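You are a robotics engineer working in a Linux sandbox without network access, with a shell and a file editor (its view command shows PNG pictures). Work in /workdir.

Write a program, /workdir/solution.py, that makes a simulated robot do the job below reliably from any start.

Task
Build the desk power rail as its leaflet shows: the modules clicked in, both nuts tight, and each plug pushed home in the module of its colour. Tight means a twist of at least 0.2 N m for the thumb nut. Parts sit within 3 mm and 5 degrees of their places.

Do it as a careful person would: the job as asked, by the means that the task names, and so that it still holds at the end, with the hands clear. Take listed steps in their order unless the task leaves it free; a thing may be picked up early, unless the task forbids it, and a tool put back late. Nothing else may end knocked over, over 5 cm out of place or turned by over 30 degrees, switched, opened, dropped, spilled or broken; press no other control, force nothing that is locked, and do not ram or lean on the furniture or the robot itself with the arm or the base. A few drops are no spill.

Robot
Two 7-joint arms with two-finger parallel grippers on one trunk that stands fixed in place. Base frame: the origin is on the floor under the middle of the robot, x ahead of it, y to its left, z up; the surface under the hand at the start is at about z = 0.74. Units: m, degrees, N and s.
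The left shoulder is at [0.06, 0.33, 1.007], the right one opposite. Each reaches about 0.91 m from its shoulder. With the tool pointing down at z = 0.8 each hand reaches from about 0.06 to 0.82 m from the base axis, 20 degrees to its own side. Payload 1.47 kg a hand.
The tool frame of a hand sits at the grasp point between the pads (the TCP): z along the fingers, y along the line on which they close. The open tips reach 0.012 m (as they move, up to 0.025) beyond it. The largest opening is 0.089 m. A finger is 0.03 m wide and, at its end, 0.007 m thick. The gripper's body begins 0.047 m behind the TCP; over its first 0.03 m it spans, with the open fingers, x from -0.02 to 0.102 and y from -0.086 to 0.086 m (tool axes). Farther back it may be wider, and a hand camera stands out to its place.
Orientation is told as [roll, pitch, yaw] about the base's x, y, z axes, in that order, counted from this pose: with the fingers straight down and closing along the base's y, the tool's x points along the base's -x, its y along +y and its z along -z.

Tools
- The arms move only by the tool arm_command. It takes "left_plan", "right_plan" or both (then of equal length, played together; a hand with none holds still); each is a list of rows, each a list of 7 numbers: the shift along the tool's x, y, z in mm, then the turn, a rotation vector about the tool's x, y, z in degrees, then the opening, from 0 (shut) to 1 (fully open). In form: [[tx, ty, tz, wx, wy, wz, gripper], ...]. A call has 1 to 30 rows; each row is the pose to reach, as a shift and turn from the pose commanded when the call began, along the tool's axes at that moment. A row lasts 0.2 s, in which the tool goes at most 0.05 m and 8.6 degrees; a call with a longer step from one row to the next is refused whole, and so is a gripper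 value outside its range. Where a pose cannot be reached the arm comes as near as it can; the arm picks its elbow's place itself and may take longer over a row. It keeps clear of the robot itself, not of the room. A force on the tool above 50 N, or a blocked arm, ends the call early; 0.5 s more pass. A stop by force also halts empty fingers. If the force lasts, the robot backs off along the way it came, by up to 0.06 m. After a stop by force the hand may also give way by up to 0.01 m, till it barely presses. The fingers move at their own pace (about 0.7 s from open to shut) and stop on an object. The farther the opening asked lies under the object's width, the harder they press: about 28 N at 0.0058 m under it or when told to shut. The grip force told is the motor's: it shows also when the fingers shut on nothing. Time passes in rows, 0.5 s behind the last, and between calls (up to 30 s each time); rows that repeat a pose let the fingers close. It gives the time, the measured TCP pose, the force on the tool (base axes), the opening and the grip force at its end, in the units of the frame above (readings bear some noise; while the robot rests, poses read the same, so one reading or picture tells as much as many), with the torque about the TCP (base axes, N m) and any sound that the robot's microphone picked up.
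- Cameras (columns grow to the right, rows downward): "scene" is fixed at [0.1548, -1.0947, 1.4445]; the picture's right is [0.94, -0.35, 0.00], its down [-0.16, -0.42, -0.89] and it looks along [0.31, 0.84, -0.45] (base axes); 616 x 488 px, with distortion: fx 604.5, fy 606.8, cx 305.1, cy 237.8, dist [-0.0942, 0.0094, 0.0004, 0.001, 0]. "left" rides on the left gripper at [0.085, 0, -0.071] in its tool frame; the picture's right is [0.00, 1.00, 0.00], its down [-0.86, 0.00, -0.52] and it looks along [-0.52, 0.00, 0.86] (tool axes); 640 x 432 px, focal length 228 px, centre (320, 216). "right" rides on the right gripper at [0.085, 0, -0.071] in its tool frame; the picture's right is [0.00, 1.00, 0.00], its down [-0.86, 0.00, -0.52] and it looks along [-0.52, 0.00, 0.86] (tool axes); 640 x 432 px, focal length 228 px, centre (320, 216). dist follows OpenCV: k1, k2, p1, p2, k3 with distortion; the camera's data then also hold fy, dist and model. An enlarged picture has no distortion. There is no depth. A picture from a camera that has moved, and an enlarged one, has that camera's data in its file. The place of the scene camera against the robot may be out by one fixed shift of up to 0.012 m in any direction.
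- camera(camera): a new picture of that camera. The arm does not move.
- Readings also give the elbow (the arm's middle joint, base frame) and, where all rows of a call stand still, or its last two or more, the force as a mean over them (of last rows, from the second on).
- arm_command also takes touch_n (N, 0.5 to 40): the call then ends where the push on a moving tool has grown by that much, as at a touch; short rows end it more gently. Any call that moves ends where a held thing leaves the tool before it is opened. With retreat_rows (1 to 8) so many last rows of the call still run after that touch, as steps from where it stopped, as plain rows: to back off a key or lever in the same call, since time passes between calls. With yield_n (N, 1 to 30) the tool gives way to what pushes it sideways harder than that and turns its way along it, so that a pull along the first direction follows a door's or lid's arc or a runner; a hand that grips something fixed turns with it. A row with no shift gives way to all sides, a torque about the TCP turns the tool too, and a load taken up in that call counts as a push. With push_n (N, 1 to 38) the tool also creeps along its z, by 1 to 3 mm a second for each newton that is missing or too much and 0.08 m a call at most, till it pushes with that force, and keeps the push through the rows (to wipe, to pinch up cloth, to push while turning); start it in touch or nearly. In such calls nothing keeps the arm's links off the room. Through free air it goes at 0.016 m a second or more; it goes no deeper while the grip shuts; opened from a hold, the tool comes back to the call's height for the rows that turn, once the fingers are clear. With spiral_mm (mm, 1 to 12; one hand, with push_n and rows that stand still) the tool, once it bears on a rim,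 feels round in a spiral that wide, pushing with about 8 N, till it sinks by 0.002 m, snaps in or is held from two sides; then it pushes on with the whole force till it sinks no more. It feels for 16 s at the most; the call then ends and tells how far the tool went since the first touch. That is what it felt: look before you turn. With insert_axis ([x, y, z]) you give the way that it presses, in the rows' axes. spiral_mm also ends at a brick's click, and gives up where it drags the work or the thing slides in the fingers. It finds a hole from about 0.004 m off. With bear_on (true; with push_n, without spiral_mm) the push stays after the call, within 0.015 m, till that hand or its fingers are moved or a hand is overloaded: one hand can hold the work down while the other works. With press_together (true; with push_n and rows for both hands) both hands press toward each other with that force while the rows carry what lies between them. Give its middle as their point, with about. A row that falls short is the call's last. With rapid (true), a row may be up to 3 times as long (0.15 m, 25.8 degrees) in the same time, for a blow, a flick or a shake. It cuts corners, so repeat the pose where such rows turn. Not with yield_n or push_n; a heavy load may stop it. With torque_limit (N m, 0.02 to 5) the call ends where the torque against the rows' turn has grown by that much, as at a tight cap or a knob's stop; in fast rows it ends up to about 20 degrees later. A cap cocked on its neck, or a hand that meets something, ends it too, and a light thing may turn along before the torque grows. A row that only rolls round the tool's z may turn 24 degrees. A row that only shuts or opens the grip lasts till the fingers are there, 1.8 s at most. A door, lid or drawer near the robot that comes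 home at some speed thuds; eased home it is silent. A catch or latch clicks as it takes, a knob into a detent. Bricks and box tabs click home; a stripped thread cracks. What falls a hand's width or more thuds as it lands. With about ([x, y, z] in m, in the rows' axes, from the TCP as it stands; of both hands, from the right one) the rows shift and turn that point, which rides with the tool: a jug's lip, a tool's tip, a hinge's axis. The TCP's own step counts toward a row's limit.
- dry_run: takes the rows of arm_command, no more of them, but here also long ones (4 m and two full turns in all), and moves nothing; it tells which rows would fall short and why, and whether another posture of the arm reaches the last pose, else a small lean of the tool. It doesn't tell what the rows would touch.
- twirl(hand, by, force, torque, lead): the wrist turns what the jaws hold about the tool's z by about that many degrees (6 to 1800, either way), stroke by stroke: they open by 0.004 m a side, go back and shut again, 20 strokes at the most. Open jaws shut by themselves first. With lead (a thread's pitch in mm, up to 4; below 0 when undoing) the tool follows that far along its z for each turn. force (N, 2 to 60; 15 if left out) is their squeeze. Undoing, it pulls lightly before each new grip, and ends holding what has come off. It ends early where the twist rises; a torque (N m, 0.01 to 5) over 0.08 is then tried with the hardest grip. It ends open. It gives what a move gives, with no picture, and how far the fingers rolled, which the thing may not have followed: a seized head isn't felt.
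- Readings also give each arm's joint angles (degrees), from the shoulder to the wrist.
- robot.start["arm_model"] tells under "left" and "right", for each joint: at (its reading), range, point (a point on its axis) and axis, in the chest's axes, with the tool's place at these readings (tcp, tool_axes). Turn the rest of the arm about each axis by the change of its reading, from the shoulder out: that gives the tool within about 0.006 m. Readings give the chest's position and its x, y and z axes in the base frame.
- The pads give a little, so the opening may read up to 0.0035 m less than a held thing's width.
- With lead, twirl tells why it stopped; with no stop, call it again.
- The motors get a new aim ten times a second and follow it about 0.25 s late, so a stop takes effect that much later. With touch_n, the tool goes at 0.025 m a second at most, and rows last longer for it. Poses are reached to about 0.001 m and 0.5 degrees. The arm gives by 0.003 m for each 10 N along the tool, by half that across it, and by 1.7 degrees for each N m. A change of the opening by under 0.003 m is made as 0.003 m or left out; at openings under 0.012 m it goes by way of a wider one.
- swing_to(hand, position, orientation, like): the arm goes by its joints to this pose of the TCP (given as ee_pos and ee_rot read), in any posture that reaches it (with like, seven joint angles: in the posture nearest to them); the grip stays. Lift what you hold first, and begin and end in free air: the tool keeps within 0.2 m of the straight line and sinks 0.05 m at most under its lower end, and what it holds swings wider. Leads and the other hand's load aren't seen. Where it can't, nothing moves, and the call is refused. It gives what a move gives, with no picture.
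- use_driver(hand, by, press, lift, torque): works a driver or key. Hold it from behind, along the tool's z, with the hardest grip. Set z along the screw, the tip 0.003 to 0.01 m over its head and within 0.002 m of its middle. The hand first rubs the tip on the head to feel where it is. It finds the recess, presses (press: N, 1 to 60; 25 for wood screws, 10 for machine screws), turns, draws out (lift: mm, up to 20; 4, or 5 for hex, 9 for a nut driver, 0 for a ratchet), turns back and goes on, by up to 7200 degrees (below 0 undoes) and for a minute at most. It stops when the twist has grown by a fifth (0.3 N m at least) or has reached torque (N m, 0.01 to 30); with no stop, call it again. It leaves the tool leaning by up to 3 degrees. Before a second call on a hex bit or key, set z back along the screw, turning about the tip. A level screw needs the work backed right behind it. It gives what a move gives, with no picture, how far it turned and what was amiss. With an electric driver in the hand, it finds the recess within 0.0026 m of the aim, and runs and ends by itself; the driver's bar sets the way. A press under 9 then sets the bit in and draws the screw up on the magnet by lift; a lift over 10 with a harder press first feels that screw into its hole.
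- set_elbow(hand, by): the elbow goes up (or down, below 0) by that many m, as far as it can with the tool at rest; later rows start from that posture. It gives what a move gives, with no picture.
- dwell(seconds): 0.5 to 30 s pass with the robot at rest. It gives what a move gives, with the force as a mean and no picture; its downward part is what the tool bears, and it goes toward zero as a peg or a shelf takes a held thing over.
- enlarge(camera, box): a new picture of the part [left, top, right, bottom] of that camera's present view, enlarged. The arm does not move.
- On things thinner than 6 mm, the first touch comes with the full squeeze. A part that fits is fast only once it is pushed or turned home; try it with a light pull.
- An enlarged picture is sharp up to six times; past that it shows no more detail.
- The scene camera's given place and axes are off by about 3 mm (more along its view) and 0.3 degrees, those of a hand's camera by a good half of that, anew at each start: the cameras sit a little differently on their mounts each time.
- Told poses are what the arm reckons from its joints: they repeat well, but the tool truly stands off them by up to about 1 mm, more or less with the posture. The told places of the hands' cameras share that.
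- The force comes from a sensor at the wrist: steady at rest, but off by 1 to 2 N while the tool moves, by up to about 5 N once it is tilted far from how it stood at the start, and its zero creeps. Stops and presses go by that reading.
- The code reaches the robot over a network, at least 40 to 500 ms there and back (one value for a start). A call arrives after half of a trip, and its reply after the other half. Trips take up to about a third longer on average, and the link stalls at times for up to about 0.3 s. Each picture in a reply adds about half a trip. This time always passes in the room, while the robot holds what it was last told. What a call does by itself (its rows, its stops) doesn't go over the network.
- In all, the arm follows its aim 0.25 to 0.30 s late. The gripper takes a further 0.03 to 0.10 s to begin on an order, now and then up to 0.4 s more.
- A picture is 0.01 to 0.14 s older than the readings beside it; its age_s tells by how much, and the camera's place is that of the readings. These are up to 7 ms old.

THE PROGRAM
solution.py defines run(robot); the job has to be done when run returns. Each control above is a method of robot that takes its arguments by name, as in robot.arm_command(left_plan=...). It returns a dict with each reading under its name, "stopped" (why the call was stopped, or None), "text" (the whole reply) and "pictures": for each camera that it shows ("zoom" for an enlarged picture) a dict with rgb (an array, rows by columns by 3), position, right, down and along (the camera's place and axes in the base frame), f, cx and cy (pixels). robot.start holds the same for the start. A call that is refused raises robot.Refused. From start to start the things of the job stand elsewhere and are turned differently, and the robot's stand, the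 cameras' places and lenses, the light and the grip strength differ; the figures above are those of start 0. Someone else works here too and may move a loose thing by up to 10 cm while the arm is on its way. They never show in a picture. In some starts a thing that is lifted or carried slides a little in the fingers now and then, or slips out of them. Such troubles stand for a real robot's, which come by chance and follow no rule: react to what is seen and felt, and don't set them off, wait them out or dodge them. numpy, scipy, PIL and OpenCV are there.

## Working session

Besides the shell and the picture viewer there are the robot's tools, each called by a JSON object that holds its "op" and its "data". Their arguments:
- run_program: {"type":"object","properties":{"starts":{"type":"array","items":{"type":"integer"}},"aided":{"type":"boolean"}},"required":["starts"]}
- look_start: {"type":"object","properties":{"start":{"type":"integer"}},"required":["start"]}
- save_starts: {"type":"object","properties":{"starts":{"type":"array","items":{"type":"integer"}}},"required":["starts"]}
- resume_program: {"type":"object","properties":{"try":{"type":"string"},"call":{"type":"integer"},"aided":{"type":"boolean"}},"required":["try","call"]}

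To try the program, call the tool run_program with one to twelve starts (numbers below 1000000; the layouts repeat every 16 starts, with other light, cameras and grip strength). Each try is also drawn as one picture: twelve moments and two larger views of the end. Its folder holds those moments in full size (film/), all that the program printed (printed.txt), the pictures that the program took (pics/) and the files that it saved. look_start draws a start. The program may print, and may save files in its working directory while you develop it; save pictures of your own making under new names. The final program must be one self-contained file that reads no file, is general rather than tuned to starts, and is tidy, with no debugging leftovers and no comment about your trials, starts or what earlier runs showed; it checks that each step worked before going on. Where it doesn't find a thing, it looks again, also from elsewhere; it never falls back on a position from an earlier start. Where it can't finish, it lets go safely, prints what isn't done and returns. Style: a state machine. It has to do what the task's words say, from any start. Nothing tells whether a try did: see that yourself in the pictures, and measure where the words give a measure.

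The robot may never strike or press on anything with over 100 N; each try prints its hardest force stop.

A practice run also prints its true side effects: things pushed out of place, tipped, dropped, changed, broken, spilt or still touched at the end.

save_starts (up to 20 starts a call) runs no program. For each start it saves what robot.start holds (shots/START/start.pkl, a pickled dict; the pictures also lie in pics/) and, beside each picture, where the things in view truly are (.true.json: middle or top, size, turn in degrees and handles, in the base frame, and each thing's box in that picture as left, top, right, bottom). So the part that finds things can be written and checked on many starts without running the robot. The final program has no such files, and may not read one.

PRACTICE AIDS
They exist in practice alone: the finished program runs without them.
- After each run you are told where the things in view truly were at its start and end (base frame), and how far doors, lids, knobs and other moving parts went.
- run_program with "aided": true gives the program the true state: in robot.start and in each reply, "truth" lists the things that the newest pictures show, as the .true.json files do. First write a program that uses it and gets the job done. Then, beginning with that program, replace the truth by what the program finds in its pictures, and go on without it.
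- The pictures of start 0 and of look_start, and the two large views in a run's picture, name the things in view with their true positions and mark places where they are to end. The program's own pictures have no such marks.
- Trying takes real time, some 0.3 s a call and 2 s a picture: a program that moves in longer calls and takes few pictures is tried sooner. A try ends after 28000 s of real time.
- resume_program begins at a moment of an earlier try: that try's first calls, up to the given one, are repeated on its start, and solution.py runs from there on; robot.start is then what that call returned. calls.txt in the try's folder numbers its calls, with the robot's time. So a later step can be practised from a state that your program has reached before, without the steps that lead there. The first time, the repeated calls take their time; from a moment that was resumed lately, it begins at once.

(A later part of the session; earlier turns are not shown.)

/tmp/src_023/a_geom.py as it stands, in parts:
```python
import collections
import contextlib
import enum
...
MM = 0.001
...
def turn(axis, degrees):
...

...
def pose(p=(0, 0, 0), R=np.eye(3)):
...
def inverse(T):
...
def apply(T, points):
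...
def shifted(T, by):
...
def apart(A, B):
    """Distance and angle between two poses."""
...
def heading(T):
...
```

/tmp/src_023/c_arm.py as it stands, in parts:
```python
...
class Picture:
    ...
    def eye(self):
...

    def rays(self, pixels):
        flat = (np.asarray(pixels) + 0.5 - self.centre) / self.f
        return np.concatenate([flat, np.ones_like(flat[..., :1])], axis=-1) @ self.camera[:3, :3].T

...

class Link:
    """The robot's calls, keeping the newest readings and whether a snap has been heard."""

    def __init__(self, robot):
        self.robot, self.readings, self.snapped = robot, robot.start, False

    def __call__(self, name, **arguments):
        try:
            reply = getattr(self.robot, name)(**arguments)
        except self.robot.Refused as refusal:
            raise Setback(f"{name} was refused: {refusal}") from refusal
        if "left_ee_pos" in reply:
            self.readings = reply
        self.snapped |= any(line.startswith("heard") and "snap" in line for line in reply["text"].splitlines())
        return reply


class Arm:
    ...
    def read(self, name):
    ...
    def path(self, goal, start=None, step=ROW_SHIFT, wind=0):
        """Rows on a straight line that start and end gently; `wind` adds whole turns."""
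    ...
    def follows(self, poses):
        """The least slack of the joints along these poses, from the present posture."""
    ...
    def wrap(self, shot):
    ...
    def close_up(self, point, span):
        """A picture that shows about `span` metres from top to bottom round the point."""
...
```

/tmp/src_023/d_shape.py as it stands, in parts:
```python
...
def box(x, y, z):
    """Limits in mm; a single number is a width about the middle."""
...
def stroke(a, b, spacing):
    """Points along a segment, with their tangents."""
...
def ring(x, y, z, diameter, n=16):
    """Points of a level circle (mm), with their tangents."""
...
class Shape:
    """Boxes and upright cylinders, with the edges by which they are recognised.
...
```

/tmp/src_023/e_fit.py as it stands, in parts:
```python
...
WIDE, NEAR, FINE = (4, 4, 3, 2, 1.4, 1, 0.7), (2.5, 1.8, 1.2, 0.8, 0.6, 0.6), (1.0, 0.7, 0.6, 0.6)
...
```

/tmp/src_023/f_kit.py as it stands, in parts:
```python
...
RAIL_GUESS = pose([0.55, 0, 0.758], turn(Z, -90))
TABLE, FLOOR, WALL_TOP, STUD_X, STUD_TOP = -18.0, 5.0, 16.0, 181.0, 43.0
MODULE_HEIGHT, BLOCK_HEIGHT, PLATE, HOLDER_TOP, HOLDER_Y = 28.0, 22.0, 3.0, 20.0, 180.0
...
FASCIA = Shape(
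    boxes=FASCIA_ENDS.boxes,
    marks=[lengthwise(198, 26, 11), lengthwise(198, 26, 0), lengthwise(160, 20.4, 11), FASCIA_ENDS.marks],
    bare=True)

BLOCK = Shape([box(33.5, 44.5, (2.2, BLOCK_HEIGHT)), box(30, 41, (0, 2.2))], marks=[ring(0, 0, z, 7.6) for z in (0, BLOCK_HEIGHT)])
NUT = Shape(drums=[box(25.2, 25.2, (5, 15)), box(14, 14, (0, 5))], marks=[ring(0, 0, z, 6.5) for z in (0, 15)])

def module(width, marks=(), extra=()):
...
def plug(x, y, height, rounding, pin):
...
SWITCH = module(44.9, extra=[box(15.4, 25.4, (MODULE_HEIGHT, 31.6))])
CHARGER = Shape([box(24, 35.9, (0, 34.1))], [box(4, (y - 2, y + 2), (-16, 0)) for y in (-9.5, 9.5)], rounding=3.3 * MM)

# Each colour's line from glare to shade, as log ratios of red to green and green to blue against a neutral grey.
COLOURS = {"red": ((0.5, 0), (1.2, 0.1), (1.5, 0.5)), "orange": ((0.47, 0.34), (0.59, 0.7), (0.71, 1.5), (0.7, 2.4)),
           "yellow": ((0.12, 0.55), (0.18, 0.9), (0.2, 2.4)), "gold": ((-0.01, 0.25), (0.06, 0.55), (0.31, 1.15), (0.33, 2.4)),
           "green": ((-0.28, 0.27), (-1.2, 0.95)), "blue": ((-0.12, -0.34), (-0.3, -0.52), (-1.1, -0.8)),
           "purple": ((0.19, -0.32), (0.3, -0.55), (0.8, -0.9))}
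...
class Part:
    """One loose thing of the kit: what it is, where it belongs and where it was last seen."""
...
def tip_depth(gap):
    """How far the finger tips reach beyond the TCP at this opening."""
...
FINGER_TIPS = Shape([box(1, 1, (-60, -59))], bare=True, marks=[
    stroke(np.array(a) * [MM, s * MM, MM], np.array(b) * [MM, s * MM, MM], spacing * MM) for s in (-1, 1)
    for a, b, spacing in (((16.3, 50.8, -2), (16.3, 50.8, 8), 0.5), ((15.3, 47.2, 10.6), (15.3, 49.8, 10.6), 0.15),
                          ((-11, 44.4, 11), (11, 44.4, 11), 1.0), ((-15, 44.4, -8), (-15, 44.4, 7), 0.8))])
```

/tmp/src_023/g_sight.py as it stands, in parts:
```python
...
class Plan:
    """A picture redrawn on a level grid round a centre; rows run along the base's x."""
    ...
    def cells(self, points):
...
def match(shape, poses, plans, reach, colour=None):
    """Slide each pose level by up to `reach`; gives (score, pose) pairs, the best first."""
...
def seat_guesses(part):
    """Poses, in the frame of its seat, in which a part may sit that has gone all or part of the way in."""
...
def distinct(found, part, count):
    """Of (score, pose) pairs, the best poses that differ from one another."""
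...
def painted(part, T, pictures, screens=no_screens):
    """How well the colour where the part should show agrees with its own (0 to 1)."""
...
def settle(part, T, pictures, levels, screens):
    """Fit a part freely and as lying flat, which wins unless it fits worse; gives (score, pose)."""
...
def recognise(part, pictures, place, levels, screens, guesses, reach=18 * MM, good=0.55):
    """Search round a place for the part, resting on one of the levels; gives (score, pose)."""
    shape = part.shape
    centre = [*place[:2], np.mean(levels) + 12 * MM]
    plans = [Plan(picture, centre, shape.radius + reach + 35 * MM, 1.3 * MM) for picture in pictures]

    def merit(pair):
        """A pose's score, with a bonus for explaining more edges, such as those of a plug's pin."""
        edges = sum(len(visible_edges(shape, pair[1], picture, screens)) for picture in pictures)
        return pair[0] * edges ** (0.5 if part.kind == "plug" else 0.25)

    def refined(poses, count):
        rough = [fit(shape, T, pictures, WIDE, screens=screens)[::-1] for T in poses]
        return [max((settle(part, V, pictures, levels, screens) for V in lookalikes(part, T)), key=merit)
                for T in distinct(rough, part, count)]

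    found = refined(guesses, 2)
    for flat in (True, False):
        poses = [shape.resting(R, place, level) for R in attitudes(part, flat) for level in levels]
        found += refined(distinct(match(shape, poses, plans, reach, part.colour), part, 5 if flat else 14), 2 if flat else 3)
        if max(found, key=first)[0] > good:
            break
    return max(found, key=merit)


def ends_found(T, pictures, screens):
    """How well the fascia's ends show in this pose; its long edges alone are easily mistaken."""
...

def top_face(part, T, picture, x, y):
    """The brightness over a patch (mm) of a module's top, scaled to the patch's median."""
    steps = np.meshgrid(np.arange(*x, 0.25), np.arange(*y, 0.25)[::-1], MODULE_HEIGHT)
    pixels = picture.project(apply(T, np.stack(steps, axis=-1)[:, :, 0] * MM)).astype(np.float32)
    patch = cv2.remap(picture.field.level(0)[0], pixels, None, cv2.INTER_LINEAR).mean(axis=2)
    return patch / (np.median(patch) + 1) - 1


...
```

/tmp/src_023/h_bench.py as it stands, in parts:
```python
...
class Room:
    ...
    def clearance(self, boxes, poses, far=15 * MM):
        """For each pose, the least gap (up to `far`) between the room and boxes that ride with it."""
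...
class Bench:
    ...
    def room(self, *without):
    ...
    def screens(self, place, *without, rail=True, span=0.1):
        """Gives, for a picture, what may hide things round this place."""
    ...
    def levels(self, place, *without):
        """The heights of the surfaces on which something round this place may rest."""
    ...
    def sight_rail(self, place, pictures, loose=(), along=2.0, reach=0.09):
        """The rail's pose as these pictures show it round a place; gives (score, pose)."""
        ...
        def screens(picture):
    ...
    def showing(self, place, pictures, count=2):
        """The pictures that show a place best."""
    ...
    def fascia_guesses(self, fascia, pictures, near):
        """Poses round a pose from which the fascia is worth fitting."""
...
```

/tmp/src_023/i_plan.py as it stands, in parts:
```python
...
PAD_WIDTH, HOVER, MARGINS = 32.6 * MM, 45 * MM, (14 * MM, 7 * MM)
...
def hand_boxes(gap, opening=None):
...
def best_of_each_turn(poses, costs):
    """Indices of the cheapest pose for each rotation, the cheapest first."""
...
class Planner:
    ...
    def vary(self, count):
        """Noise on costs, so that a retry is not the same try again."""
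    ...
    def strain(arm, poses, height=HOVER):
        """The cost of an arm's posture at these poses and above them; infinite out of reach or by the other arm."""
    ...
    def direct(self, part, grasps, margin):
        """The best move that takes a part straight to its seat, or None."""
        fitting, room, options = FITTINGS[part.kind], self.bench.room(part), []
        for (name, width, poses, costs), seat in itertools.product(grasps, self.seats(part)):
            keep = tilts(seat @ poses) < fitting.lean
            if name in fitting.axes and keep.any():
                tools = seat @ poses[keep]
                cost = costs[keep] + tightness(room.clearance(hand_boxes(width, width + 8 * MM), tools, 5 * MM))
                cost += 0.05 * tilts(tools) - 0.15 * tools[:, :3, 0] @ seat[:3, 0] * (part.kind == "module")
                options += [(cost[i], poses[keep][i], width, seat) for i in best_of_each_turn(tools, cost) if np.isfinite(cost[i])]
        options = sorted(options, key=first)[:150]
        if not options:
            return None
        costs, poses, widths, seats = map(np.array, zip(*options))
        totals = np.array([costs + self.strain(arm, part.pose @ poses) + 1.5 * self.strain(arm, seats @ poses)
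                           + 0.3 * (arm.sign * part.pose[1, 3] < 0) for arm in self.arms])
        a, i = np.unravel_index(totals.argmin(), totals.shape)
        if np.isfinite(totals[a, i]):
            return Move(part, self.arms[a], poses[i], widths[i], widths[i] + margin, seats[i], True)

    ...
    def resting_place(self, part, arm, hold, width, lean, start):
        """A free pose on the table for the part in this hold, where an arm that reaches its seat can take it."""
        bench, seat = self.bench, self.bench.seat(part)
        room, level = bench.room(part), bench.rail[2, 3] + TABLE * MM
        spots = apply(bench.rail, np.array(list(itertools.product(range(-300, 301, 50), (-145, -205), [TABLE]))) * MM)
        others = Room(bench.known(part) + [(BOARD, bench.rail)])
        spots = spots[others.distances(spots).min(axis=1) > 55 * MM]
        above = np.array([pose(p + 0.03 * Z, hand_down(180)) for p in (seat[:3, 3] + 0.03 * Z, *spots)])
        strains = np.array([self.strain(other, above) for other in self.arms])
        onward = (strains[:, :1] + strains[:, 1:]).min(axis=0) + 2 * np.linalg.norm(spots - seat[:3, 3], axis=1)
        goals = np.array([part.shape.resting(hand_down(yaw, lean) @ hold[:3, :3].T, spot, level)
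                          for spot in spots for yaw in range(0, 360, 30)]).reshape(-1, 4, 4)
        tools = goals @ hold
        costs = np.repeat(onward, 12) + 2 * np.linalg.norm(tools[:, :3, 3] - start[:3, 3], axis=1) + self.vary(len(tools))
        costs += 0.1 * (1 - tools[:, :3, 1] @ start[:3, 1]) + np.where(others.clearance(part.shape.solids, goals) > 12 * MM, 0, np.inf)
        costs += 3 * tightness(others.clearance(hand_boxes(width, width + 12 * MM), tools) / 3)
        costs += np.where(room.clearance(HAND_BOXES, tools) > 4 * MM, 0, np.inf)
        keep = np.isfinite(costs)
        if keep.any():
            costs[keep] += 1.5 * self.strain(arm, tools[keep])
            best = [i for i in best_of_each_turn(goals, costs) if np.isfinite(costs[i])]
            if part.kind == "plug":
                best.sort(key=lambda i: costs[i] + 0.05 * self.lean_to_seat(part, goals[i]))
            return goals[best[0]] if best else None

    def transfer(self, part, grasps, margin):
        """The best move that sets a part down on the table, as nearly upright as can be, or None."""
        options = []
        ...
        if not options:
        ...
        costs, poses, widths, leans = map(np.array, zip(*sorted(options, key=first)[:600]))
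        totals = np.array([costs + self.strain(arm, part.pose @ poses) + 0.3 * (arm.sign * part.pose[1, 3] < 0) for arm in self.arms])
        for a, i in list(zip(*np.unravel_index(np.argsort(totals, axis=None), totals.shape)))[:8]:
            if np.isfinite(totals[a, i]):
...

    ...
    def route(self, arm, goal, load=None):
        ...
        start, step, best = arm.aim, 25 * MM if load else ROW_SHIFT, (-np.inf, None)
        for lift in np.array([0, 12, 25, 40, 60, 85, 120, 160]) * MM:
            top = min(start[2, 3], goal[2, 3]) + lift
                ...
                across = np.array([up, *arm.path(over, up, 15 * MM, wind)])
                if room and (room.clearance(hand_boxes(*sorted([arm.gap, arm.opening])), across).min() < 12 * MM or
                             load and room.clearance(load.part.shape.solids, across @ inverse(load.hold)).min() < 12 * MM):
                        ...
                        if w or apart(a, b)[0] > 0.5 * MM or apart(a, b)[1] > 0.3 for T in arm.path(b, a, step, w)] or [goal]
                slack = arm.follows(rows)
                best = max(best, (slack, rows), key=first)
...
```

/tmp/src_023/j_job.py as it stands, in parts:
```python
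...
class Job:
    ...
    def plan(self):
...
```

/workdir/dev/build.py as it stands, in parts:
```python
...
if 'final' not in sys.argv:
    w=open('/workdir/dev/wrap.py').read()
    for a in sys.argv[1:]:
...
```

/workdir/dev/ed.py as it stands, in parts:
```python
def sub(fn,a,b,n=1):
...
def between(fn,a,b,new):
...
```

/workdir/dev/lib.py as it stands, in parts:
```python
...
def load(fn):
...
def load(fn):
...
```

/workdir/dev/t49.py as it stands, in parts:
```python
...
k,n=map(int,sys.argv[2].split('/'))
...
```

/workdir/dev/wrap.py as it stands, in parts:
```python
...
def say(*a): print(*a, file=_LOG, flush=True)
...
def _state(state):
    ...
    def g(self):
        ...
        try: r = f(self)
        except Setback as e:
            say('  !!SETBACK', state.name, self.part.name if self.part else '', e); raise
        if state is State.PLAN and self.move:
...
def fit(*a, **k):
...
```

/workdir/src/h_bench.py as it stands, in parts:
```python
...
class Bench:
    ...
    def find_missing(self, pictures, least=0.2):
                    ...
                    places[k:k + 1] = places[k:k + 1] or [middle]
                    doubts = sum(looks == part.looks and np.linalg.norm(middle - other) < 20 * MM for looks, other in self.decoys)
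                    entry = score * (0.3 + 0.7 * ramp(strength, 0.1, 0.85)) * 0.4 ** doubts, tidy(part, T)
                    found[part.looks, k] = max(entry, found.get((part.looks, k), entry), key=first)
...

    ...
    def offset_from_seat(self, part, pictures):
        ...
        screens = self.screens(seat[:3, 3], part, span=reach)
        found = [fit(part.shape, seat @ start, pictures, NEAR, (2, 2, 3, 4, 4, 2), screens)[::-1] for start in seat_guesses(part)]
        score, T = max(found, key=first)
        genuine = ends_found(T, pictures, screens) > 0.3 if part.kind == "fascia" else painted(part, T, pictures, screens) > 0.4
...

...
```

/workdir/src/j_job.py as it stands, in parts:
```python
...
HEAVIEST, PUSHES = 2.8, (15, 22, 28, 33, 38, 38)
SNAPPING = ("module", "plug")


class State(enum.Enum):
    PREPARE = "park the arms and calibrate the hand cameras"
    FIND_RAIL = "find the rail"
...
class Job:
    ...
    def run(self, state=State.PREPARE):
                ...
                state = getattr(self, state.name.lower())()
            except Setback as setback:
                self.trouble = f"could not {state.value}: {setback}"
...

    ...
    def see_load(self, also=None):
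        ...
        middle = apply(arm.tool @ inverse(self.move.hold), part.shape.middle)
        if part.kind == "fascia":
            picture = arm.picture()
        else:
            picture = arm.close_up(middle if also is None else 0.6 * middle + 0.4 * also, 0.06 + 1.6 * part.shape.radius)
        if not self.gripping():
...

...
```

```bash
cd /workdir && python3 - <<'EOF'
import re
E={
('c_arm',260):'''        leeway = (5, 5, 5, 0.15, 0.15, 0.15)
        score, T = max((fit(FINGER_TIPS, T, pictures, WIDE + FINE, leeway)[::-1] for T in starts), key=first)''',
('d_shape',44):'''    return np.vstack([stroke(*np.array([[-half, s * y, z], [half, s * y, z]]) * MM, spacing) for s in (-1, 1)])''',
('d_shape',71):'''        rims = [ring(*d.mean(axis=0)[:2], z, d[1, 0] - d[0, 0], 24) for d in self.drums / MM for z in d[:, 2]]''',
('e_fit',35):'''        fraction = np.clip(0.5 * (after - before) / (2 * peak - before - after + 1e-6), -0.5, 0.5)
        offsets = (steps[2:-2] + fraction) * 2 ** k''',
('f_kit',42):'''BLOCK = Shape([box(33.5, 44.5, (2.2, BLOCK_HEIGHT)), box(30, 41, (0, 2.2))],
              marks=[ring(0, 0, z, 7.6) for z in (0, BLOCK_HEIGHT)])''',
('f_kit',64):'''           "yellow": ((0.12, 0.55), (0.18, 0.9), (0.2, 2.4)),
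           "gold": ((-0.01, 0.25), (0.06, 0.55), (0.31, 1.15), (0.33, 2.4)),''',
('f_kit',102):'''        Part("audio module", "module", "green", JACK, 126.5, FLOOR, label="end"),''',
('f_kit',110):'''        Part("usb stick", "plug", "orange", USB_STICK, 57.5, top, stand=-240),''',
('f_kit',111):'''        Part("network tester", "plug", "blue", TESTER, 103.5, top, stand=-185),''',
('f_kit',112):'''        Part("video stick", "plug", "purple", VIDEO_STICK, 149.5, top, stand=-130),''',
('g_sight',22):'''    """How well pixels agree with a colour; white, grey and black are neutral, and a clipped channel may be brighter."""''',
('g_sight',122):'''            points, tangents = lines[:, :3], lines[:, 3:]
            at, ahead, hull = (plan.cells(apply(T, p)) for p in (points, points + tangents * cell, shape.hull))''',
('g_sight',179):'''                   and np.linalg.norm(apply(T - K, part.shape.middle)) < 7 * MM for K in kept):''',
('g_sight',269):'''        matches = distinct(match(shape, poses, plans, reach, part.colour), part, 5 if flat else 14)
        found += refined(matches, 2 if flat else 3)''',
('g_sight',309):'''        start = shifted(part.pose, axes @ [x, y, 0] * MM)
        T, score = fit(part.shape, start, [picture], NEAR[2:], leeway, screens, axes)''',
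('h_bench',24):'''        centres = boxes.mean(axis=1) @ R.transpose(0, 2, 1) + poses[:, None, :3, 3]
        radii = np.linalg.norm(halves, axis=1)''',
('h_bench',95):'''            leeway = (along, 2, 1, 0.15, 0.15, 0.5)
            return fit(assembly, start, pictures, reaches, leeway, screens, self.rail[:3, :3])[::-1]''',
('h_bench',144):'''        centre = [*place[:2], np.mean(levels) + 12 * MM]
        plans = [Plan(picture, centre, 0.17, 2 * MM, hidden) for picture in self.showing(place, pictures)]''',
('h_bench',183):'''        levels, screens = self.levels(place, part), self.screens(place, part)
        score, T = recognise(part, pictures, place, levels, screens, guesses, **options)''',
('h_bench',198):'''                    k = [*(np.linalg.norm(other - middle) < 21 * MM for other in places), True].index(True)''',
('h_bench',200):'''                    doubts = sum(looks == part.looks and np.linalg.norm(middle - other) < 20 * MM
                                 for looks, other in self.decoys)''',
('h_bench',219):'''        levels, screens = self.levels(place, part), self.screens(place, part)
        score, T = settle(part, part.pose, self.showing(place, pictures), levels, screens)''',
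('h_bench',238):'''        found = [fit(part.shape, seat @ start, pictures, NEAR, (2, 2, 3, 4, 4, 2), screens)[::-1]
                 for start in seat_guesses(part)]''',
('h_bench',240):'''        if part.kind == "fascia":
            genuine = ends_found(T, pictures, screens) > 0.3
        else:
            genuine = painted(part, T, pictures, screens) > 0.4''',
('h_bench',259):'''        yaws = heading(near) + np.arange(-45, 46, 1.5)
        poses = [pose([*place[:2], level], turn(Z, yaw)) for yaw in yaws for level in levels]''',
('h_bench',272):'''            guesses = self.fascia_guesses(fascia, pictures, near)
            rough = [fit(FASCIA, T, pictures, WIDE, screens=screens)[::-1] for T in guesses]''',
('i_plan',104):'''            corner = np.abs(tools[:, 2, 0]) * (PAD_WIDTH / 2 - 2 * MM)
            tips = tools[:, 2, 3] + tip_depth(width) * tools[:, 2, 2] - corner''',
('i_plan',127):'''                options += [(cost[i], poses[keep][i], width, seat)
                            for i in best_of_each_turn(tools, cost) if np.isfinite(cost[i])]''',
('i_plan',178):'''        costs = np.repeat(onward, 12) + 2 * np.linalg.norm(tools[:, :3, 3] - start[:3, 3], axis=1)
        costs += self.vary(len(tools)) + 0.1 * (1 - tools[:, :3, 1] @ start[:3, 1])''',
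('i_plan',179):'''        costs += np.where(others.clearance(part.shape.solids, goals) > 12 * MM, 0, np.inf)''',
('i_plan',200):'''        totals = np.array([costs + self.strain(arm, part.pose @ poses) + 0.3 * (arm.sign * part.pose[1, 3] < 0)
                           for arm in self.arms])''',
('j_job',119):'''            centre = middle if also is None else 0.6 * middle + 0.4 * also
            picture = arm.close_up(centre, 0.06 + 1.6 * part.shape.radius)''',
('j_job',369):'''            along = 0.01 if part.kind == "fascia" else 2.0
            score, rail = bench.sight_rail(goal[:3, 3], [picture], [(part.shape, load)], along)''',
('j_job',376):'''            gap = bench.room(part).clearance(hand_boxes(self.move.width), [bench.rail @ inverse(rail) @ tool])[0]
            if gap < -0.5 * MM:''',
}
for fn in {k[0] for k in E}:
    L=open(f'src/{fn}.py').read().split('\n')
    for (f,n),t in E.items():
        if f==fn: L[n-1]=t
    open(f'src/{fn}.py','w').write('\n'.join(L))
exec(open('dev/ed.py').read())
between('src/i_plan.py','                if room and (room.clearance(hand_boxes(*sorted','                slack = arm.follows(rows)','''                if room and any(room.clearance(boxes, across @ T).min() < 12 * MM for boxes, T in carried):
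                    continue
                legs = [(a, b, w) for a, b, w in ((start, up, 0), (up, over, wind), (over, goal, 0))
                        if w or apart(a, b)[0] > 0.5 * MM or apart(a, b)[1] > 0.3]
                rows = [T for a, b, w in legs for T in arm.path(b, a, step, w)] or [goal]
''')
sub('src/i_plan.py','''        for lift in np.array([0, 12,''','''        carried = [(hand_boxes(*sorted([arm.gap, arm.opening])), np.eye(4))]
        if load:
            carried.append((load.part.shape.solids, inverse(load.hold)))
        for lift in np.array([0, 12,''')
sub('src/f_kit.py','TABLE, FLOOR, WALL_TOP, STUD_X, STUD_TOP = -18.0, 5.0, 16.0, 181.0, 43.0','TABLE, FLOOR, STUD_X, STUD_TOP = -18.0, 5.0, 181.0, 43.0')
sub('src/f_kit.py','''CHARGER = Shape(''','''JACK = module(22.2, [ring(0, 0, MODULE_HEIGHT, 4, 10)])
CHARGER = Shape(''')
sub('src/f_kit.py','''rounding=3.3 * MM)
''','''rounding=3.3 * MM)
USB_STICK = plug(8.9, 17.6, 27.3, 2.5, box(4.5, 12, (-10, 0)))
TESTER = plug(13.3, 15.4, 29.1, 1.9, box(8, 11.6, (-12, 0)))
VIDEO_STICK = plug(11.5, 25.5, 40.6, 2.7, box(4.5, 14, (-8.5, 0)))
''')
between('src/c_arm.py','''
    def rays(self, pixels):''','''

class Link''','')
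sub('src/g_sight.py','def top_face(part, T,','def top_face(T,')
sub('src/g_sight.py','top_face(part, T,','top_face(T,',5)
sub('src/a_geom.py','import collections\n','''"""Builds the desk power rail as its leaflet shows.

The order is the leaflet's: ten modules, two end blocks, the fascia, two thumb nuts and four plugs.
Things are found by fitting models of their edges to the hand cameras' pictures. The state machine
(`Job`, at the end) takes each part through LOCATE, PLAN, PICK, ALIGN, INSERT and VERIFY; a part that
lies the wrong way up is first turned over on the table. A step that fails raises `Setback`, upon
which the hand is freed and the robot looks again.

Poses are 4 x 4 matrices in the base frame; units are m, degrees and N unless marked otherwise.
"""

import collections
''')
sub('src/j_job.py','''SNAPPING = ("module", "plug")
''','''SNAPPING = ("module", "plug")

# A picture that shows nothing of use can leave a fit without a solution; that is a setback like any other.
MISHAPS = (Setback, ValueError, IndexError, cv2.error)
''')
sub('src/j_job.py','except Setback as setback:','except MISHAPS as setback:',2)
sub('dev/wrap.py','''        except Setback as e:
            say('  !!SETBACK', state.name, self.part.name if self.part else '', e); raise''','''        except MISHAPS as e:
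            say('  !!SETBACK', state.name, self.part.name if self.part else '', e if isinstance(e, Setback) else 'EXCEPTION ' + traceback.format_exc()); raise''')
EOF
diff <(sed -n '/Part("usb stick"/p' /tmp/src_023/f_kit.py) <(sed -n '/Part("usb stick"/p' src/f_kit.py); python3 dev/build.py final && python3 dev/lint.py; sed -n 22,45p src/c_arm.py; cat dev/t31.py dev/t49.py
```

```text
1c1
<         Part("usb stick", "plug", "orange", plug(8.9, 17.6, 27.3, 2.5, box(4.5, 12, (-10, 0))), 57.5, top, stand=-240),
---
>         Part("usb stick", "plug", "orange", USB_STICK, 57.5, top, stand=-240),
unused ['__call__', '__init__', 'choose', 'finish', 'insert', 'locate', 'pick', 'prepare', 'press', 'recover', 'set_down', 'survey', 'tighten', 'verify']
no_screens {'picture'}
lines >120: 0 >130: 0 120

class Picture:
    """A pinhole picture with the pose of its camera and of the hand that took it."""

    def __init__(self, shot, camera, tool, gap, balance=(0.0, 0.0)):
        self.rgb, self.balance = shot["rgb"], np.asarray(balance)
        self.f, self.centre = shot["f"], np.array([shot["cx"], shot["cy"]])
        self.camera, self.tool, self.gap, self.fingers = camera, tool, gap, finger_shape(gap)
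        self.size = np.array(self.rgb.shape[1::-1])
        self.field = EdgeField(self)

    @property
    def eye(self):
        return self.camera[:3, 3]

    def project(self, points):
        local = (np.asarray(points) - self.eye) @ self.camera[:3, :3]
        return self.centre + self.f * local[..., :2] / np.maximum(local[..., 2:], 1e-3) - 0.5


class Link:
    """The robot's calls, keeping the newest readings and whether a snap has been heard."""

    def __init__(self, robot):
# recognition regression on the LOCATE pictures of aided runs: t31.py PATTERN [k/n] [odd] [prior]
exec(open('/workdir/dev/lib.py').read())
k,n=map(int,sys.argv[2].split('/')); res=[]; i=0
for d in sorted(glob.glob('/workdir/runs/%s_*/'%sys.argv[1])):
    for st,name,a,e in states(d):
        if st!='LOCATE' or not os.path.exists(d+'s%04d_LOCATE.pkl'%a): continue
        s,b=snap(d+'s%04d_LOCATE.pkl'%a); part=b.parts[s['part']]
        fs=pics_after(d,a,e)
        if part.kind=='fascia' or len(fs)<2 or part.pose is None: continue
        pics=[load(f) for f in fs]; t=true_near(pics[0],part,part.middle)
        if t is None or np.linalg.norm(t['centre']-part.middle)>0.02 or t['centre'][2]>0.8: continue
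        odd=min(abs(t['tilt']-x) for x in (0,90,180))>4
        if 'odd' in sys.argv and not odd: continue
        i+=1
        if i%n!=k: continue
        t0=time.time(); place=part.middle
        if 'prior' not in sys.argv: part.pose=None
        sc,T=b.examine(part,place,pics)
        er=(apply(T,part.shape.middle)-t['centre'])/MM; tilt=angle(T[:3,2],Z)
        dt=abs(tilt-t['tilt']) if part.kind!='block' else min(abs(tilt-t['tilt']),abs(180-tilt-t['tilt']))
        bad=np.linalg.norm(er)>4 or dt>6
        res.append((sc,bad,time.time()-t0,odd))
        if bad or sc<0.33 or odd: print('BAD' if bad else 'ok ',d[14:-1],a,part.name,'score %.2f'%sc,er.round(1),'tilt %.0f/%d'%(tilt,t['tilt']),'%.1fs'%res[-1][2],flush=True)
r=np.array(res); print(len(r),'bad',r[:,1].sum(),'odd',r[:,3].sum(),'score pct',np.percentile(r[:,0],[0,5,25,50,75]).round(2),'time',r[:,2].mean().round(1),r[:,2].max().round(1))
# first survey of aided runs against the truth: t49.py PATTERN k/n
exec(open('/workdir/dev/lib.py').read())
k,n=map(int,sys.argv[2].split('/'))
for d in sorted(glob.glob('/workdir/runs/%s_*/'%sys.argv[1]))[k::n]:
    S=[x for x in states(d) if x[0]=='SURVEY']
    if not S: continue
    st,name,a,e=S[0]
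    if not os.path.exists(d+'s%04d_SURVEY.pkl'%a): continue
    s,b=snap(d+'s%04d_SURVEY.pkl'%a); pics=[load(f) for f in pics_after(d,a,e)]; t0=time.time()
    if len(pics)<8: continue
    for half in (pics[:4],pics[4:]):
        bal=b.white_balance(half)
        for p in half: p.balance=bal
    for p in b.parts:
        if p.kind=='fascia': p.pose=b.find_fascia(p,pics)[1]
        if p.kind=='plug': p.pose=b.in_holder(p,pics)
    b.find_missing(pics); out=[]
    for p in b.parts:
        if p.pose is None: out.append('MISSING '+p.name); continue
        ts=[t for t in (true_near(q,p,p.middle) for q in pics) if t]
        if ts and p.kind not in('plug','fascia'):
            er=min(np.linalg.norm(t['centre']-p.middle) for t in ts)/MM
            if er>9: out.append('OFF %s %.0f'%(p.name,er))
    print(d[14:-1],'%.0fs'%(time.time()-t0),out,flush=True)
```

```bash
cd /workdir && export OMP_NUM_THREADS=1 OPENBLAS_NUM_THREADS=1; (timeout 500 python3 dev/t49.py 021 0/2 > /tmp/o0 2>&1 & timeout 500 python3 dev/t63.py 021_start128@931 023_start201@180 023_start201@588 > /tmp/o1 2>&1; wait); cat /tmp/o0 /tmp/o1; python3 dev/build.py && cp -r src /tmp/src_024
```

```text
021_start128 28s []
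021_start178 28s []
021_start53 23s []
021_start61 26s []
021_start128 936 network tester
   left transfer w41 lean 0>0 [385.  23. 746.] z [-0. -1.  0.] hold [-21.2  -5.2   8.6] 5.2s
   left final w15 lean 60>30 [530. -40. 790.] z [0. 0. 1.] hold [-23.3   0.   33.9] 0.3s
023_start201 182 blank module
   right final w45 lean 0>0 [530. -68. 763.] z [-0. -0.  1.] hold [-8.8  0.  37.6] 1.5s
023_start201 588 fascia
   right final w52 lean 1>0 [530. -34. 777.] z [-0. -0.  1.] hold [ 0.   0.  26.7] 0.9s
```

{"op": "run_program", "data": {"starts": [207,208,209,210,211,212,213]}}

```text
start 207: the program ran to its end; ended at 2114 s after 797 calls; force stops 0; side effects: none; picture: runs/024_start207/film.png
truly, at the start (base frame, m): end block middle [0.741, -0.015, 0.769], turned -158.0 degrees; end block middle [0.746, 0.053, 0.769], turned 53.0 degrees; rail fascia middle [0.625, 0.065, 0.763], turned -90.0 degrees; switch module middle [0.613, 0.492, 0.764], turned -89.0 degrees; white socket module middle [0.474, 0.431, 0.772], turned 161.0 degrees; white socket module middle [0.515, 0.347, 0.772], turned -92.0 degrees; red socket module middle [0.691, 0.141, 0.772], turned 98.0 degrees; blank module middle [0.428, -0.242, 0.751], turned -33.0 degrees; usb module middle [0.6, -0.245, 0.772], turned -90.0 degrees; phone module middle [0.765, -0.307, 0.769], turned -73.0 degrees; network module middle [0.53, -0.22, 0.769], turned 143.0 degrees; audio module middle [0.657, -0.225, 0.769], turned 18.0 degrees; video module middle [0.51, -0.3, 0.772], turned -90.0 degrees; thumb nut middle [0.585, -0.302, 0.765], turned -130.0 degrees; thumb nut middle [0.667, -0.304, 0.765], turned -51.0 degrees; red charger middle [0.71, 0.365, 0.787], turned -90.0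 degrees
truly, at the end (base frame, m): end block middle [0.53, -0.117, 0.774], turned -90.0 degrees; end block middle [0.53, 0.246, 0.774], turned 90.0 degrees; rail fascia middle [0.53, 0.064, 0.782], turned -90.0 degrees; switch module middle [0.53, 0.202, 0.779], turned 90.0 degrees; white socket module middle [0.53, 0.156, 0.777], turned -90.0 degrees; white socket module middle [0.53, 0.11, 0.777], turned 90.0 degrees; red socket module middle [0.53, 0.064, 0.777], turned -90.0 degrees; blank module middle [0.53, 0.03, 0.777], turned 90.0 degrees; usb module middle [0.53, 0.007, 0.777], turned -90.0 degrees; phone module middle [0.53, -0.016, 0.777], turned -90.0 degrees; network module middle [0.53, -0.039, 0.777], turned -90.0 degrees; audio module middle [0.53, -0.062, 0.777], turned -90.0 degrees; video module middle [0.53, -0.085, 0.777], turned -90.0 degrees; thumb nut middle [0.53, 0.246, 0.795], turned -18.0 degrees; thumb nut middle [0.53, -0.116, 0.795], turned 56.0 degrees; red charger middle [0.531, 0.064, 0.8], turned -90.0 degrees
The power rail is built.

start 208: the program ran to its end; ended at 2348 s after 947 calls; force stops 0; side effects: none; picture: runs/024_start208/film.png
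truly, at the start (base frame, m): end block middle [0.526, -0.182, 0.769], turned 132.0 degrees; end block middle [0.743, -0.161, 0.769], turned 17.0 degrees; rail fascia middle [0.625, 0.065, 0.763], turned -90.0 degrees; switch module middle [0.688, 0.444, 0.774], turned 78.0 degrees; white socket module middle [0.605, 0.445, 0.772], turned 3.0 degrees; white socket module middle [0.705, 0.105, 0.772], turned -58.0 degrees; red socket module middle [0.462, 0.286, 0.772], turned -161.0 degrees; blank module middle [0.693, -0.338, 0.763], turned -90.0 degrees; usb module middle [0.43, -0.219, 0.759], turned -172.0 degrees; phone module middle [0.596, -0.378, 0.751], turned -3.0 degrees; network module middle [0.746, -0.322, 0.769], turned -105.0 degrees; audio module middle [0.593, -0.247, 0.769], turned 88.0 degrees; video module middle [0.522, -0.285, 0.769], turned 66.0 degrees; thumb nut middle [0.681, -0.211, 0.765], turned 28.0 degrees; thumb nut middle [0.755, -0.257, 0.765], turned 51.0 degrees; red charger middle [0.71, 0.365, 0.787], turned -90.0 degrees
truly, at the end (base frame, m): end block middle [0.529, -0.117, 0.774], turned -90.0 degrees; end block middle [0.53, 0.245, 0.774], turned 90.0 degrees; rail fascia middle [0.529, 0.064, 0.782], turned -90.0 degrees; switch module middle [0.53, 0.203, 0.779], turned -90.0 degrees; white socket module middle [0.53, 0.157, 0.777], turned -90.0 degrees; white socket module middle [0.53, 0.111, 0.777], turned 90.0 degrees; red socket module middle [0.53, 0.065, 0.777], turned -90.0 degrees; blank module middle [0.53, 0.03, 0.777], turned 90.0 degrees; usb module middle [0.53, 0.007, 0.777], turned -90.0 degrees; phone module middle [0.53, -0.016, 0.777], turned -90.0 degrees; network module middle [0.53, -0.039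, 0.777], turned -90.0 degrees; audio module middle [0.529, -0.062, 0.777], turned -90.0 degrees; video module middle [0.529, -0.084, 0.777], turned -90.0 degrees; thumb nut middle [0.53, 0.246, 0.795], turned 132.0 degrees; thumb nut middle [0.529, -0.116, 0.795], turned 171.0 degrees; red charger middle [0.53, 0.065, 0.8], turned -90.0 degrees
The power rail is built.

start 209: the program ran to its end; ended at 1867 s after 795 calls; force stops 0; side effects: none; picture: runs/024_start209/film.png
truly, at the start (base frame, m): end block middle [0.75, -0.197, 0.769], turned -22.0 degrees; end block middle [0.731, -0.086, 0.769], turned 47.0 degrees; rail fascia middle [0.625, -0.085, 0.763], turned -90.0 degrees; switch module middle [0.597, 0.241, 0.774], turned 164.0 degrees; white socket module middle [0.671, 0.301, 0.772], turned 81.0 degrees; white socket module middle [0.458, 0.118, 0.772], turned 167.0 degrees; red socket module middle [0.696, -0.011, 0.772], turned -45.0 degrees; blank module middle [0.458, -0.411, 0.769], turned 171.0 degrees; usb module middle [0.747, -0.513, 0.754], turned -113.0 degrees; phone module middle [0.417, -0.358, 0.754], turned -150.0 degrees; network module middle [0.51, -0.34, 0.772], turned -90.0 degrees; audio module middle [0.509, -0.452, 0.769], turned 179.0 degrees; video module middle [0.733, -0.345, 0.769], turned -57.0 degrees; thumb nut middle [0.65, -0.389, 0.765], turned -40.0 degrees; thumb nut middle [0.664, -0.468, 0.765], turned 21.0 degrees; red charger middle [0.71, 0.215, 0.787], turned -90.0 degrees
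truly, at the end (base frame, m): end block middle [0.53, -0.266, 0.774], turned 90.0 degrees; end block middle [0.531, 0.096, 0.774], turned -90.0 degrees; rail fascia middle [0.53, -0.086, 0.782], turned -90.0 degrees; switch module middle [0.531, 0.053, 0.779], turned -90.0 degrees; white socket module middle [0.531, 0.007, 0.777], turned -90.0 degrees; white socket module middle [0.531, -0.039, 0.777], turned -90.0 degrees; red socket module middle [0.531, -0.085, 0.777], turned -90.0 degrees; blank module middle [0.531, -0.12, 0.777], turned -90.0 degrees; usb module middle [0.531, -0.142, 0.777], turned -90.0 degrees; phone module middle [0.531, -0.165, 0.777], turned -90.0 degrees; network module middle [0.531, -0.189, 0.777], turned -90.0 degrees; audio module middle [0.53, -0.212, 0.777], turned -90.0 degrees; video module middle [0.53, -0.235, 0.777], turned -90.0 degrees; thumb nut middle [0.531, 0.096, 0.795], turned 66.0 degrees; thumb nut middle [0.53, -0.266, 0.795], turned 125.0 degrees; red charger middle [0.531, -0.085, 0.8], turned -90.0 degrees
The power rail is built.

start 210: the program ran to its end; ended at 1937 s after 851 calls; force stops 0; side effects: none; picture: runs/024_start210/film.png
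truly, at the start (base frame, m): end block middle [0.743, 0.013, 0.769], turned -54.0 degrees; end block middle [0.733, -0.198, 0.769], turned -120.0 degrees; rail fascia middle [0.625, 0.015, 0.763], turned -90.0 degrees; switch module middle [0.486, 0.293, 0.774], turned -159.0 degrees; white socket module middle [0.522, 0.401, 0.772], turned 127.0 degrees; white socket module middle [0.606, 0.275, 0.772], turned 104.0 degrees; red socket module middle [0.437, 0.07, 0.764], turned 7.0 degrees; blank module middle [0.46, -0.391, 0.751], turned 77.0 degrees; usb module middle [0.6, -0.372, 0.769], turned -68.0 degrees; phone module middle [0.649, -0.242, 0.769], turned 174.0 degrees; network module middle [0.517, -0.437, 0.751], turned 21.0 degrees; audio module middle [0.681, 0.06, 0.769], turned 172.0 degrees; video module middle [0.554, -0.317, 0.769], turned -114.0 degrees; thumb nut middle [0.415, -0.273, 0.747], turned -44.0 degrees; thumb nut middle [0.735, -0.368, 0.765], turned 76.0 degrees; red charger middle [0.71, 0.315, 0.787], turned -90.0 degrees
truly, at the end (base frame, m): end block middle [0.529, -0.167, 0.774], turned 90.0 degrees; rail fascia middle [0.528, 0.014, 0.782], turned -90.0 degrees; switch module middle [0.529, 0.152, 0.779], turned 90.0 degrees; white socket module middle [0.529, 0.106, 0.777], turned -90.0 degrees; white socket module middle [0.529, 0.06, 0.777], turned -90.0 degrees; red socket module middle [0.529, 0.014, 0.777], turned -90.0 degrees; blank module middle [0.529, -0.02, 0.777], turned -90.0 degrees; usb module middle [0.529, -0.043, 0.777], turned -90.0 degrees; phone module middle [0.529, -0.066, 0.777], turned -90.0 degrees; network module middle [0.529, -0.089, 0.777], turned -90.0 degrees; audio module middle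 [0.529, -0.112, 0.777], turned -90.0 degrees; video module middle [0.529, -0.135, 0.777], turned -90.0 degrees; thumb nut middle [0.529, 0.196, 0.795], turned 56.0 degrees; thumb nut middle [0.529, -0.166, 0.795], turned -162.0 degrees; red charger middle [0.529, 0.014, 0.8], turned -90.0 degrees; orange usb stick middle [0.529, -0.043, 0.8], turned -90.0 degrees
The power rail is built.

start 211: the program ran to its end; ended at 1891 s after 761 calls; force stops 0; side effects: none; picture: runs/024_start211/film.png
truly, at the start (base frame, m): end block middle [0.751, -0.136, 0.769], turned 144.0 degrees; end block middle [0.737, -0.013, 0.769], turned 70.0 degrees; rail fascia middle [0.625, 0.065, 0.763], turned -90.0 degrees; switch module middle [0.485, 0.408, 0.774], turned 89.0 degrees; white socket module middle [0.68, 0.425, 0.772], turned -104.0 degrees; white socket module middle [0.611, 0.31, 0.772], turned -34.0 degrees; red socket module middle [0.7, 0.133, 0.772], turned -56.0 degrees; blank module middle [0.59, -0.246, 0.769], turned -152.0 degrees; usb module middle [0.659, -0.303, 0.769], turned 31.0 degrees; phone module middle [0.751, -0.338, 0.763], turned -90.0 degrees; network module middle [0.51, -0.19, 0.772], turned -90.0 degrees; audio module middle [0.6, -0.19, 0.772], turned -90.0 degrees; video module middle [0.488, -0.315, 0.769], turned -98.0 degrees; thumb nut middle [0.651, -0.205, 0.765], turned 180.0 degrees; thumb nut middle [0.746, -0.228, 0.765], turned 135.0 degrees; red charger middle [0.71, 0.365, 0.787], turned -90.0 degrees
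truly, at the end (base frame, m): end block middle [0.529, -0.117, 0.774], turned -90.0 degrees; end block middle [0.529, 0.245, 0.774], turned 90.0 degrees; rail fascia middle [0.529, 0.064, 0.782], turned -90.0 degrees; switch module middle [0.529, 0.202, 0.779], turned -90.0 degrees; white socket module middle [0.529, 0.156, 0.777], turned -90.0 degrees; white socket module middle [0.529, 0.11, 0.777], turned 90.0 degrees; red socket module middle [0.529, 0.064, 0.777], turned -90.0 degrees; blank module middle [0.529, 0.03, 0.777], turned 90.0 degrees; usb module middle [0.529, 0.007, 0.777], turned -90.0 degrees; phone module middle [0.529, -0.016, 0.777], turned -90.0 degrees; network module middle [0.529, -0.039, 0.777], turned -90.0 degrees; audio module middle [0.529, -0.062, 0.777], turned -90.0 degrees; video module middle [0.529, -0.085, 0.777], turned -90.0 degrees; thumb nut middle [0.53, 0.246, 0.795], turned -72.0 degrees; thumb nut middle [0.529, -0.116, 0.795], turned -121.0 degrees; red charger middle [0.53, 0.064, 0.8], turned -90.0 degrees
The power rail is built.

start 212: the program ran to its end; ended at 1878 s after 799 calls; force stops 0; side effects: none; picture: runs/024_start212/film.png
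truly, at the start (base frame, m): end block middle [0.749, -0.14, 0.769], turned 14.0 degrees; end block middle [0.705, -0.245, 0.769], turned -90.0 degrees; rail fascia middle [0.625, -0.035, 0.763], turned -90.0 degrees; switch module middle [0.628, 0.242, 0.774], turned -118.0 degrees; white socket module middle [0.43, 0.192, 0.762], turned 79.0 degrees; white socket module middle [0.574, 0.354, 0.772], turned -12.0 degrees; red socket module middle [0.7, 0.041, 0.772], turned -72.0 degrees; blank module middle [0.463, -0.34, 0.769], turned 179.0 degrees; usb module middle [0.683, -0.335, 0.769], turned 39.0 degrees; phone module middle [0.736, -0.405, 0.769], turned -36.0 degrees; network module middle [0.6, -0.442, 0.751], turned -97.0 degrees; audio module middle [0.573, -0.356, 0.769], turned -70.0 degrees; video module middle [0.456, -0.399, 0.769], turned 171.0 degrees; thumb nut middle [0.733, -0.348, 0.765], turned 5.0 degrees; thumb nut middle [0.761, -0.23, 0.765], turned -1.0 degrees; red charger middle [0.71, 0.265, 0.787], turned -90.0 degrees
truly, at the end (base frame, m): end block middle [0.529, -0.217, 0.774], turned -90.0 degrees; rail fascia middle [0.529, -0.036, 0.782], turned -90.0 degrees; switch module middle [0.529, 0.102, 0.779], turned -90.0 degrees; white socket module middle [0.529, 0.01, 0.777], turned -90.0 degrees; white socket module middle [0.529, 0.056, 0.777], turned 90.0 degrees; red socket module middle [0.529, -0.036, 0.777], turned -90.0 degrees; blank module middle [0.529, -0.071, 0.777], turned 90.0 degrees; usb module middle [0.529, -0.093, 0.777], turned -90.0 degrees; phone module middle [0.529, -0.117, 0.777], turned -90.0 degrees; network module middle [0.529, -0.139, 0.777], turned -90.0 degrees; audio module middle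 [0.529, -0.163, 0.777], turned -90.0 degrees; video module middle [0.529, -0.185, 0.777], turned -90.0 degrees; thumb nut middle [0.529, -0.216, 0.795], turned 107.0 degrees; thumb nut middle [0.529, 0.146, 0.795], turned -44.0 degrees; red charger middle [0.529, -0.036, 0.8], turned -90.0 degrees; orange usb stick middle [0.529, -0.093, 0.8], turned -90.0 degrees
The power rail is built.

start 213: the program ran to its end; ended at 2094 s after 866 calls; force stops 0; side effects: none; picture: runs/024_start213/film.png
truly, at the start (base frame, m): end block middle [0.725, -0.024, 0.769], turned -3.0 degrees; end block middle [0.699, 0.086, 0.769], turned 159.0 degrees; rail fascia middle [0.625, 0.115, 0.763], turned -90.0 degrees; switch module middle [0.491, 0.378, 0.774], turned 31.0 degrees; white socket module middle [0.609, 0.385, 0.772], turned -7.0 degrees; white socket module middle [0.488, 0.535, 0.763], turned -99.0 degrees; red socket module middle [0.695, 0.473, 0.772], turned -137.0 degrees; blank module middle [0.51, -0.195, 0.772], turned -90.0 degrees; usb module middle [0.701, -0.293, 0.761], turned -90.0 degrees; phone module middle [0.584, -0.228, 0.769], turned -146.0 degrees; network module middle [0.432, -0.17, 0.76], turned -177.0 degrees; audio module middle [0.651, -0.148, 0.769], turned -144.0 degrees; video module middle [0.504, -0.156, 0.769], turned 104.0 degrees; thumb nut middle [0.739, -0.167, 0.765], turned 8.0 degrees; thumb nut middle [0.734, -0.215, 0.765], turned 24.0 degrees; red charger middle [0.71, 0.415, 0.787], turned -90.0 degrees
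truly, at the end (base frame, m): end block middle [0.529, -0.067, 0.774], turned 90.0 degrees; rail fascia middle [0.528, 0.113, 0.782], turned -90.0 degrees; switch module middle [0.529, 0.252, 0.779], turned -90.0 degrees; white socket module middle [0.529, 0.16, 0.777], turned -90.0 degrees; white socket module middle [0.529, 0.206, 0.777], turned 90.0 degrees; red socket module middle [0.529, 0.114, 0.777], turned -90.0 degrees; blank module middle [0.529, 0.079, 0.777], turned 90.0 degrees; usb module middle [0.529, 0.056, 0.777], turned -90.0 degrees; phone module middle [0.529, 0.033, 0.777], turned -90.0 degrees; network module middle [0.529, 0.01, 0.777], turned -90.0 degrees; audio module middle [0.529, -0.013, 0.777], turned -90.0 degrees; video module middle [0.529, -0.036, 0.777], turned -90.0 degrees; thumb nut middle [0.529, 0.295, 0.795], turned 168.0 degrees; thumb nut middle [0.529, -0.067, 0.795], turned 149.0 degrees; red charger middle [0.529, 0.114, 0.8], turned -90.0 degrees; orange usb stick middle [0.529, 0.057, 0.8], turned -90.0 degrees
The power rail is built.
```

```bash
cd /workdir && python3 dev/summ.py 024; grep -l EXCEPTION runs/024_*/log.txt; python3 dev/build.py final && python3 dev/lint.py; wc solution.py
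```

```text
024_start207 t 2108 real 2992 
   !318 PICK network module the network module has moved 
   !321 LOCATE network module the network module is not where it was seen SURVEY:network modu@327 
   END could not look closely at the part: the network module is not where it was seen []
024_start208 t 2343 real 3481 
   !192 ALIGN blank module the part slipped from the fingers SURVEY:blank module@194 PRESS:network modu@417 
   !441 SET_DOWN audio module the part slipped from the fingers SURVEY:audio module@443 
   !603 LOCATE fascia the fascia is not where it was seen SURVEY:fascia@617 
   !682 SET_DOWN first thumb nut the part slipped from the fingers SURVEY:first thumb @684 
   END could not set the part on the table for a better grasp: the part slipped from the fingers []
024_start209 t 1863 real 2716 
   !328 PICK network module the network module has moved 
   !331 LOCATE network module the network module is not where it was seen SURVEY:network modu@337 
   END could not look closely at the part: the network module is not where it was seen []
024_start210 t 1933 real 2917 
   END None []
024_start211 t 1885 real 2797 
   END None []
024_start212 t 1873 real 2873 
   END None []
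024_start213 t 2088 real 3088 
   !197 PICK blank module the blank module has moved 
   !203 LOCATE blank module the blank module is not where it was seen SURVEY:blank module@209 PRESS:network modu@414 
   END could not look closely at the part: the blank module is not where it was seen []
unused ['__call__', '__init__', 'choose', 'finish', 'insert', 'locate', 'pick', 'prepare', 'press', 'recover', 'set_down', 'survey', 'tighten', 'verify']
no_screens {'picture'}
lines >120: 0 >130: 0 120
  2292  14717 118023 solution.py
```

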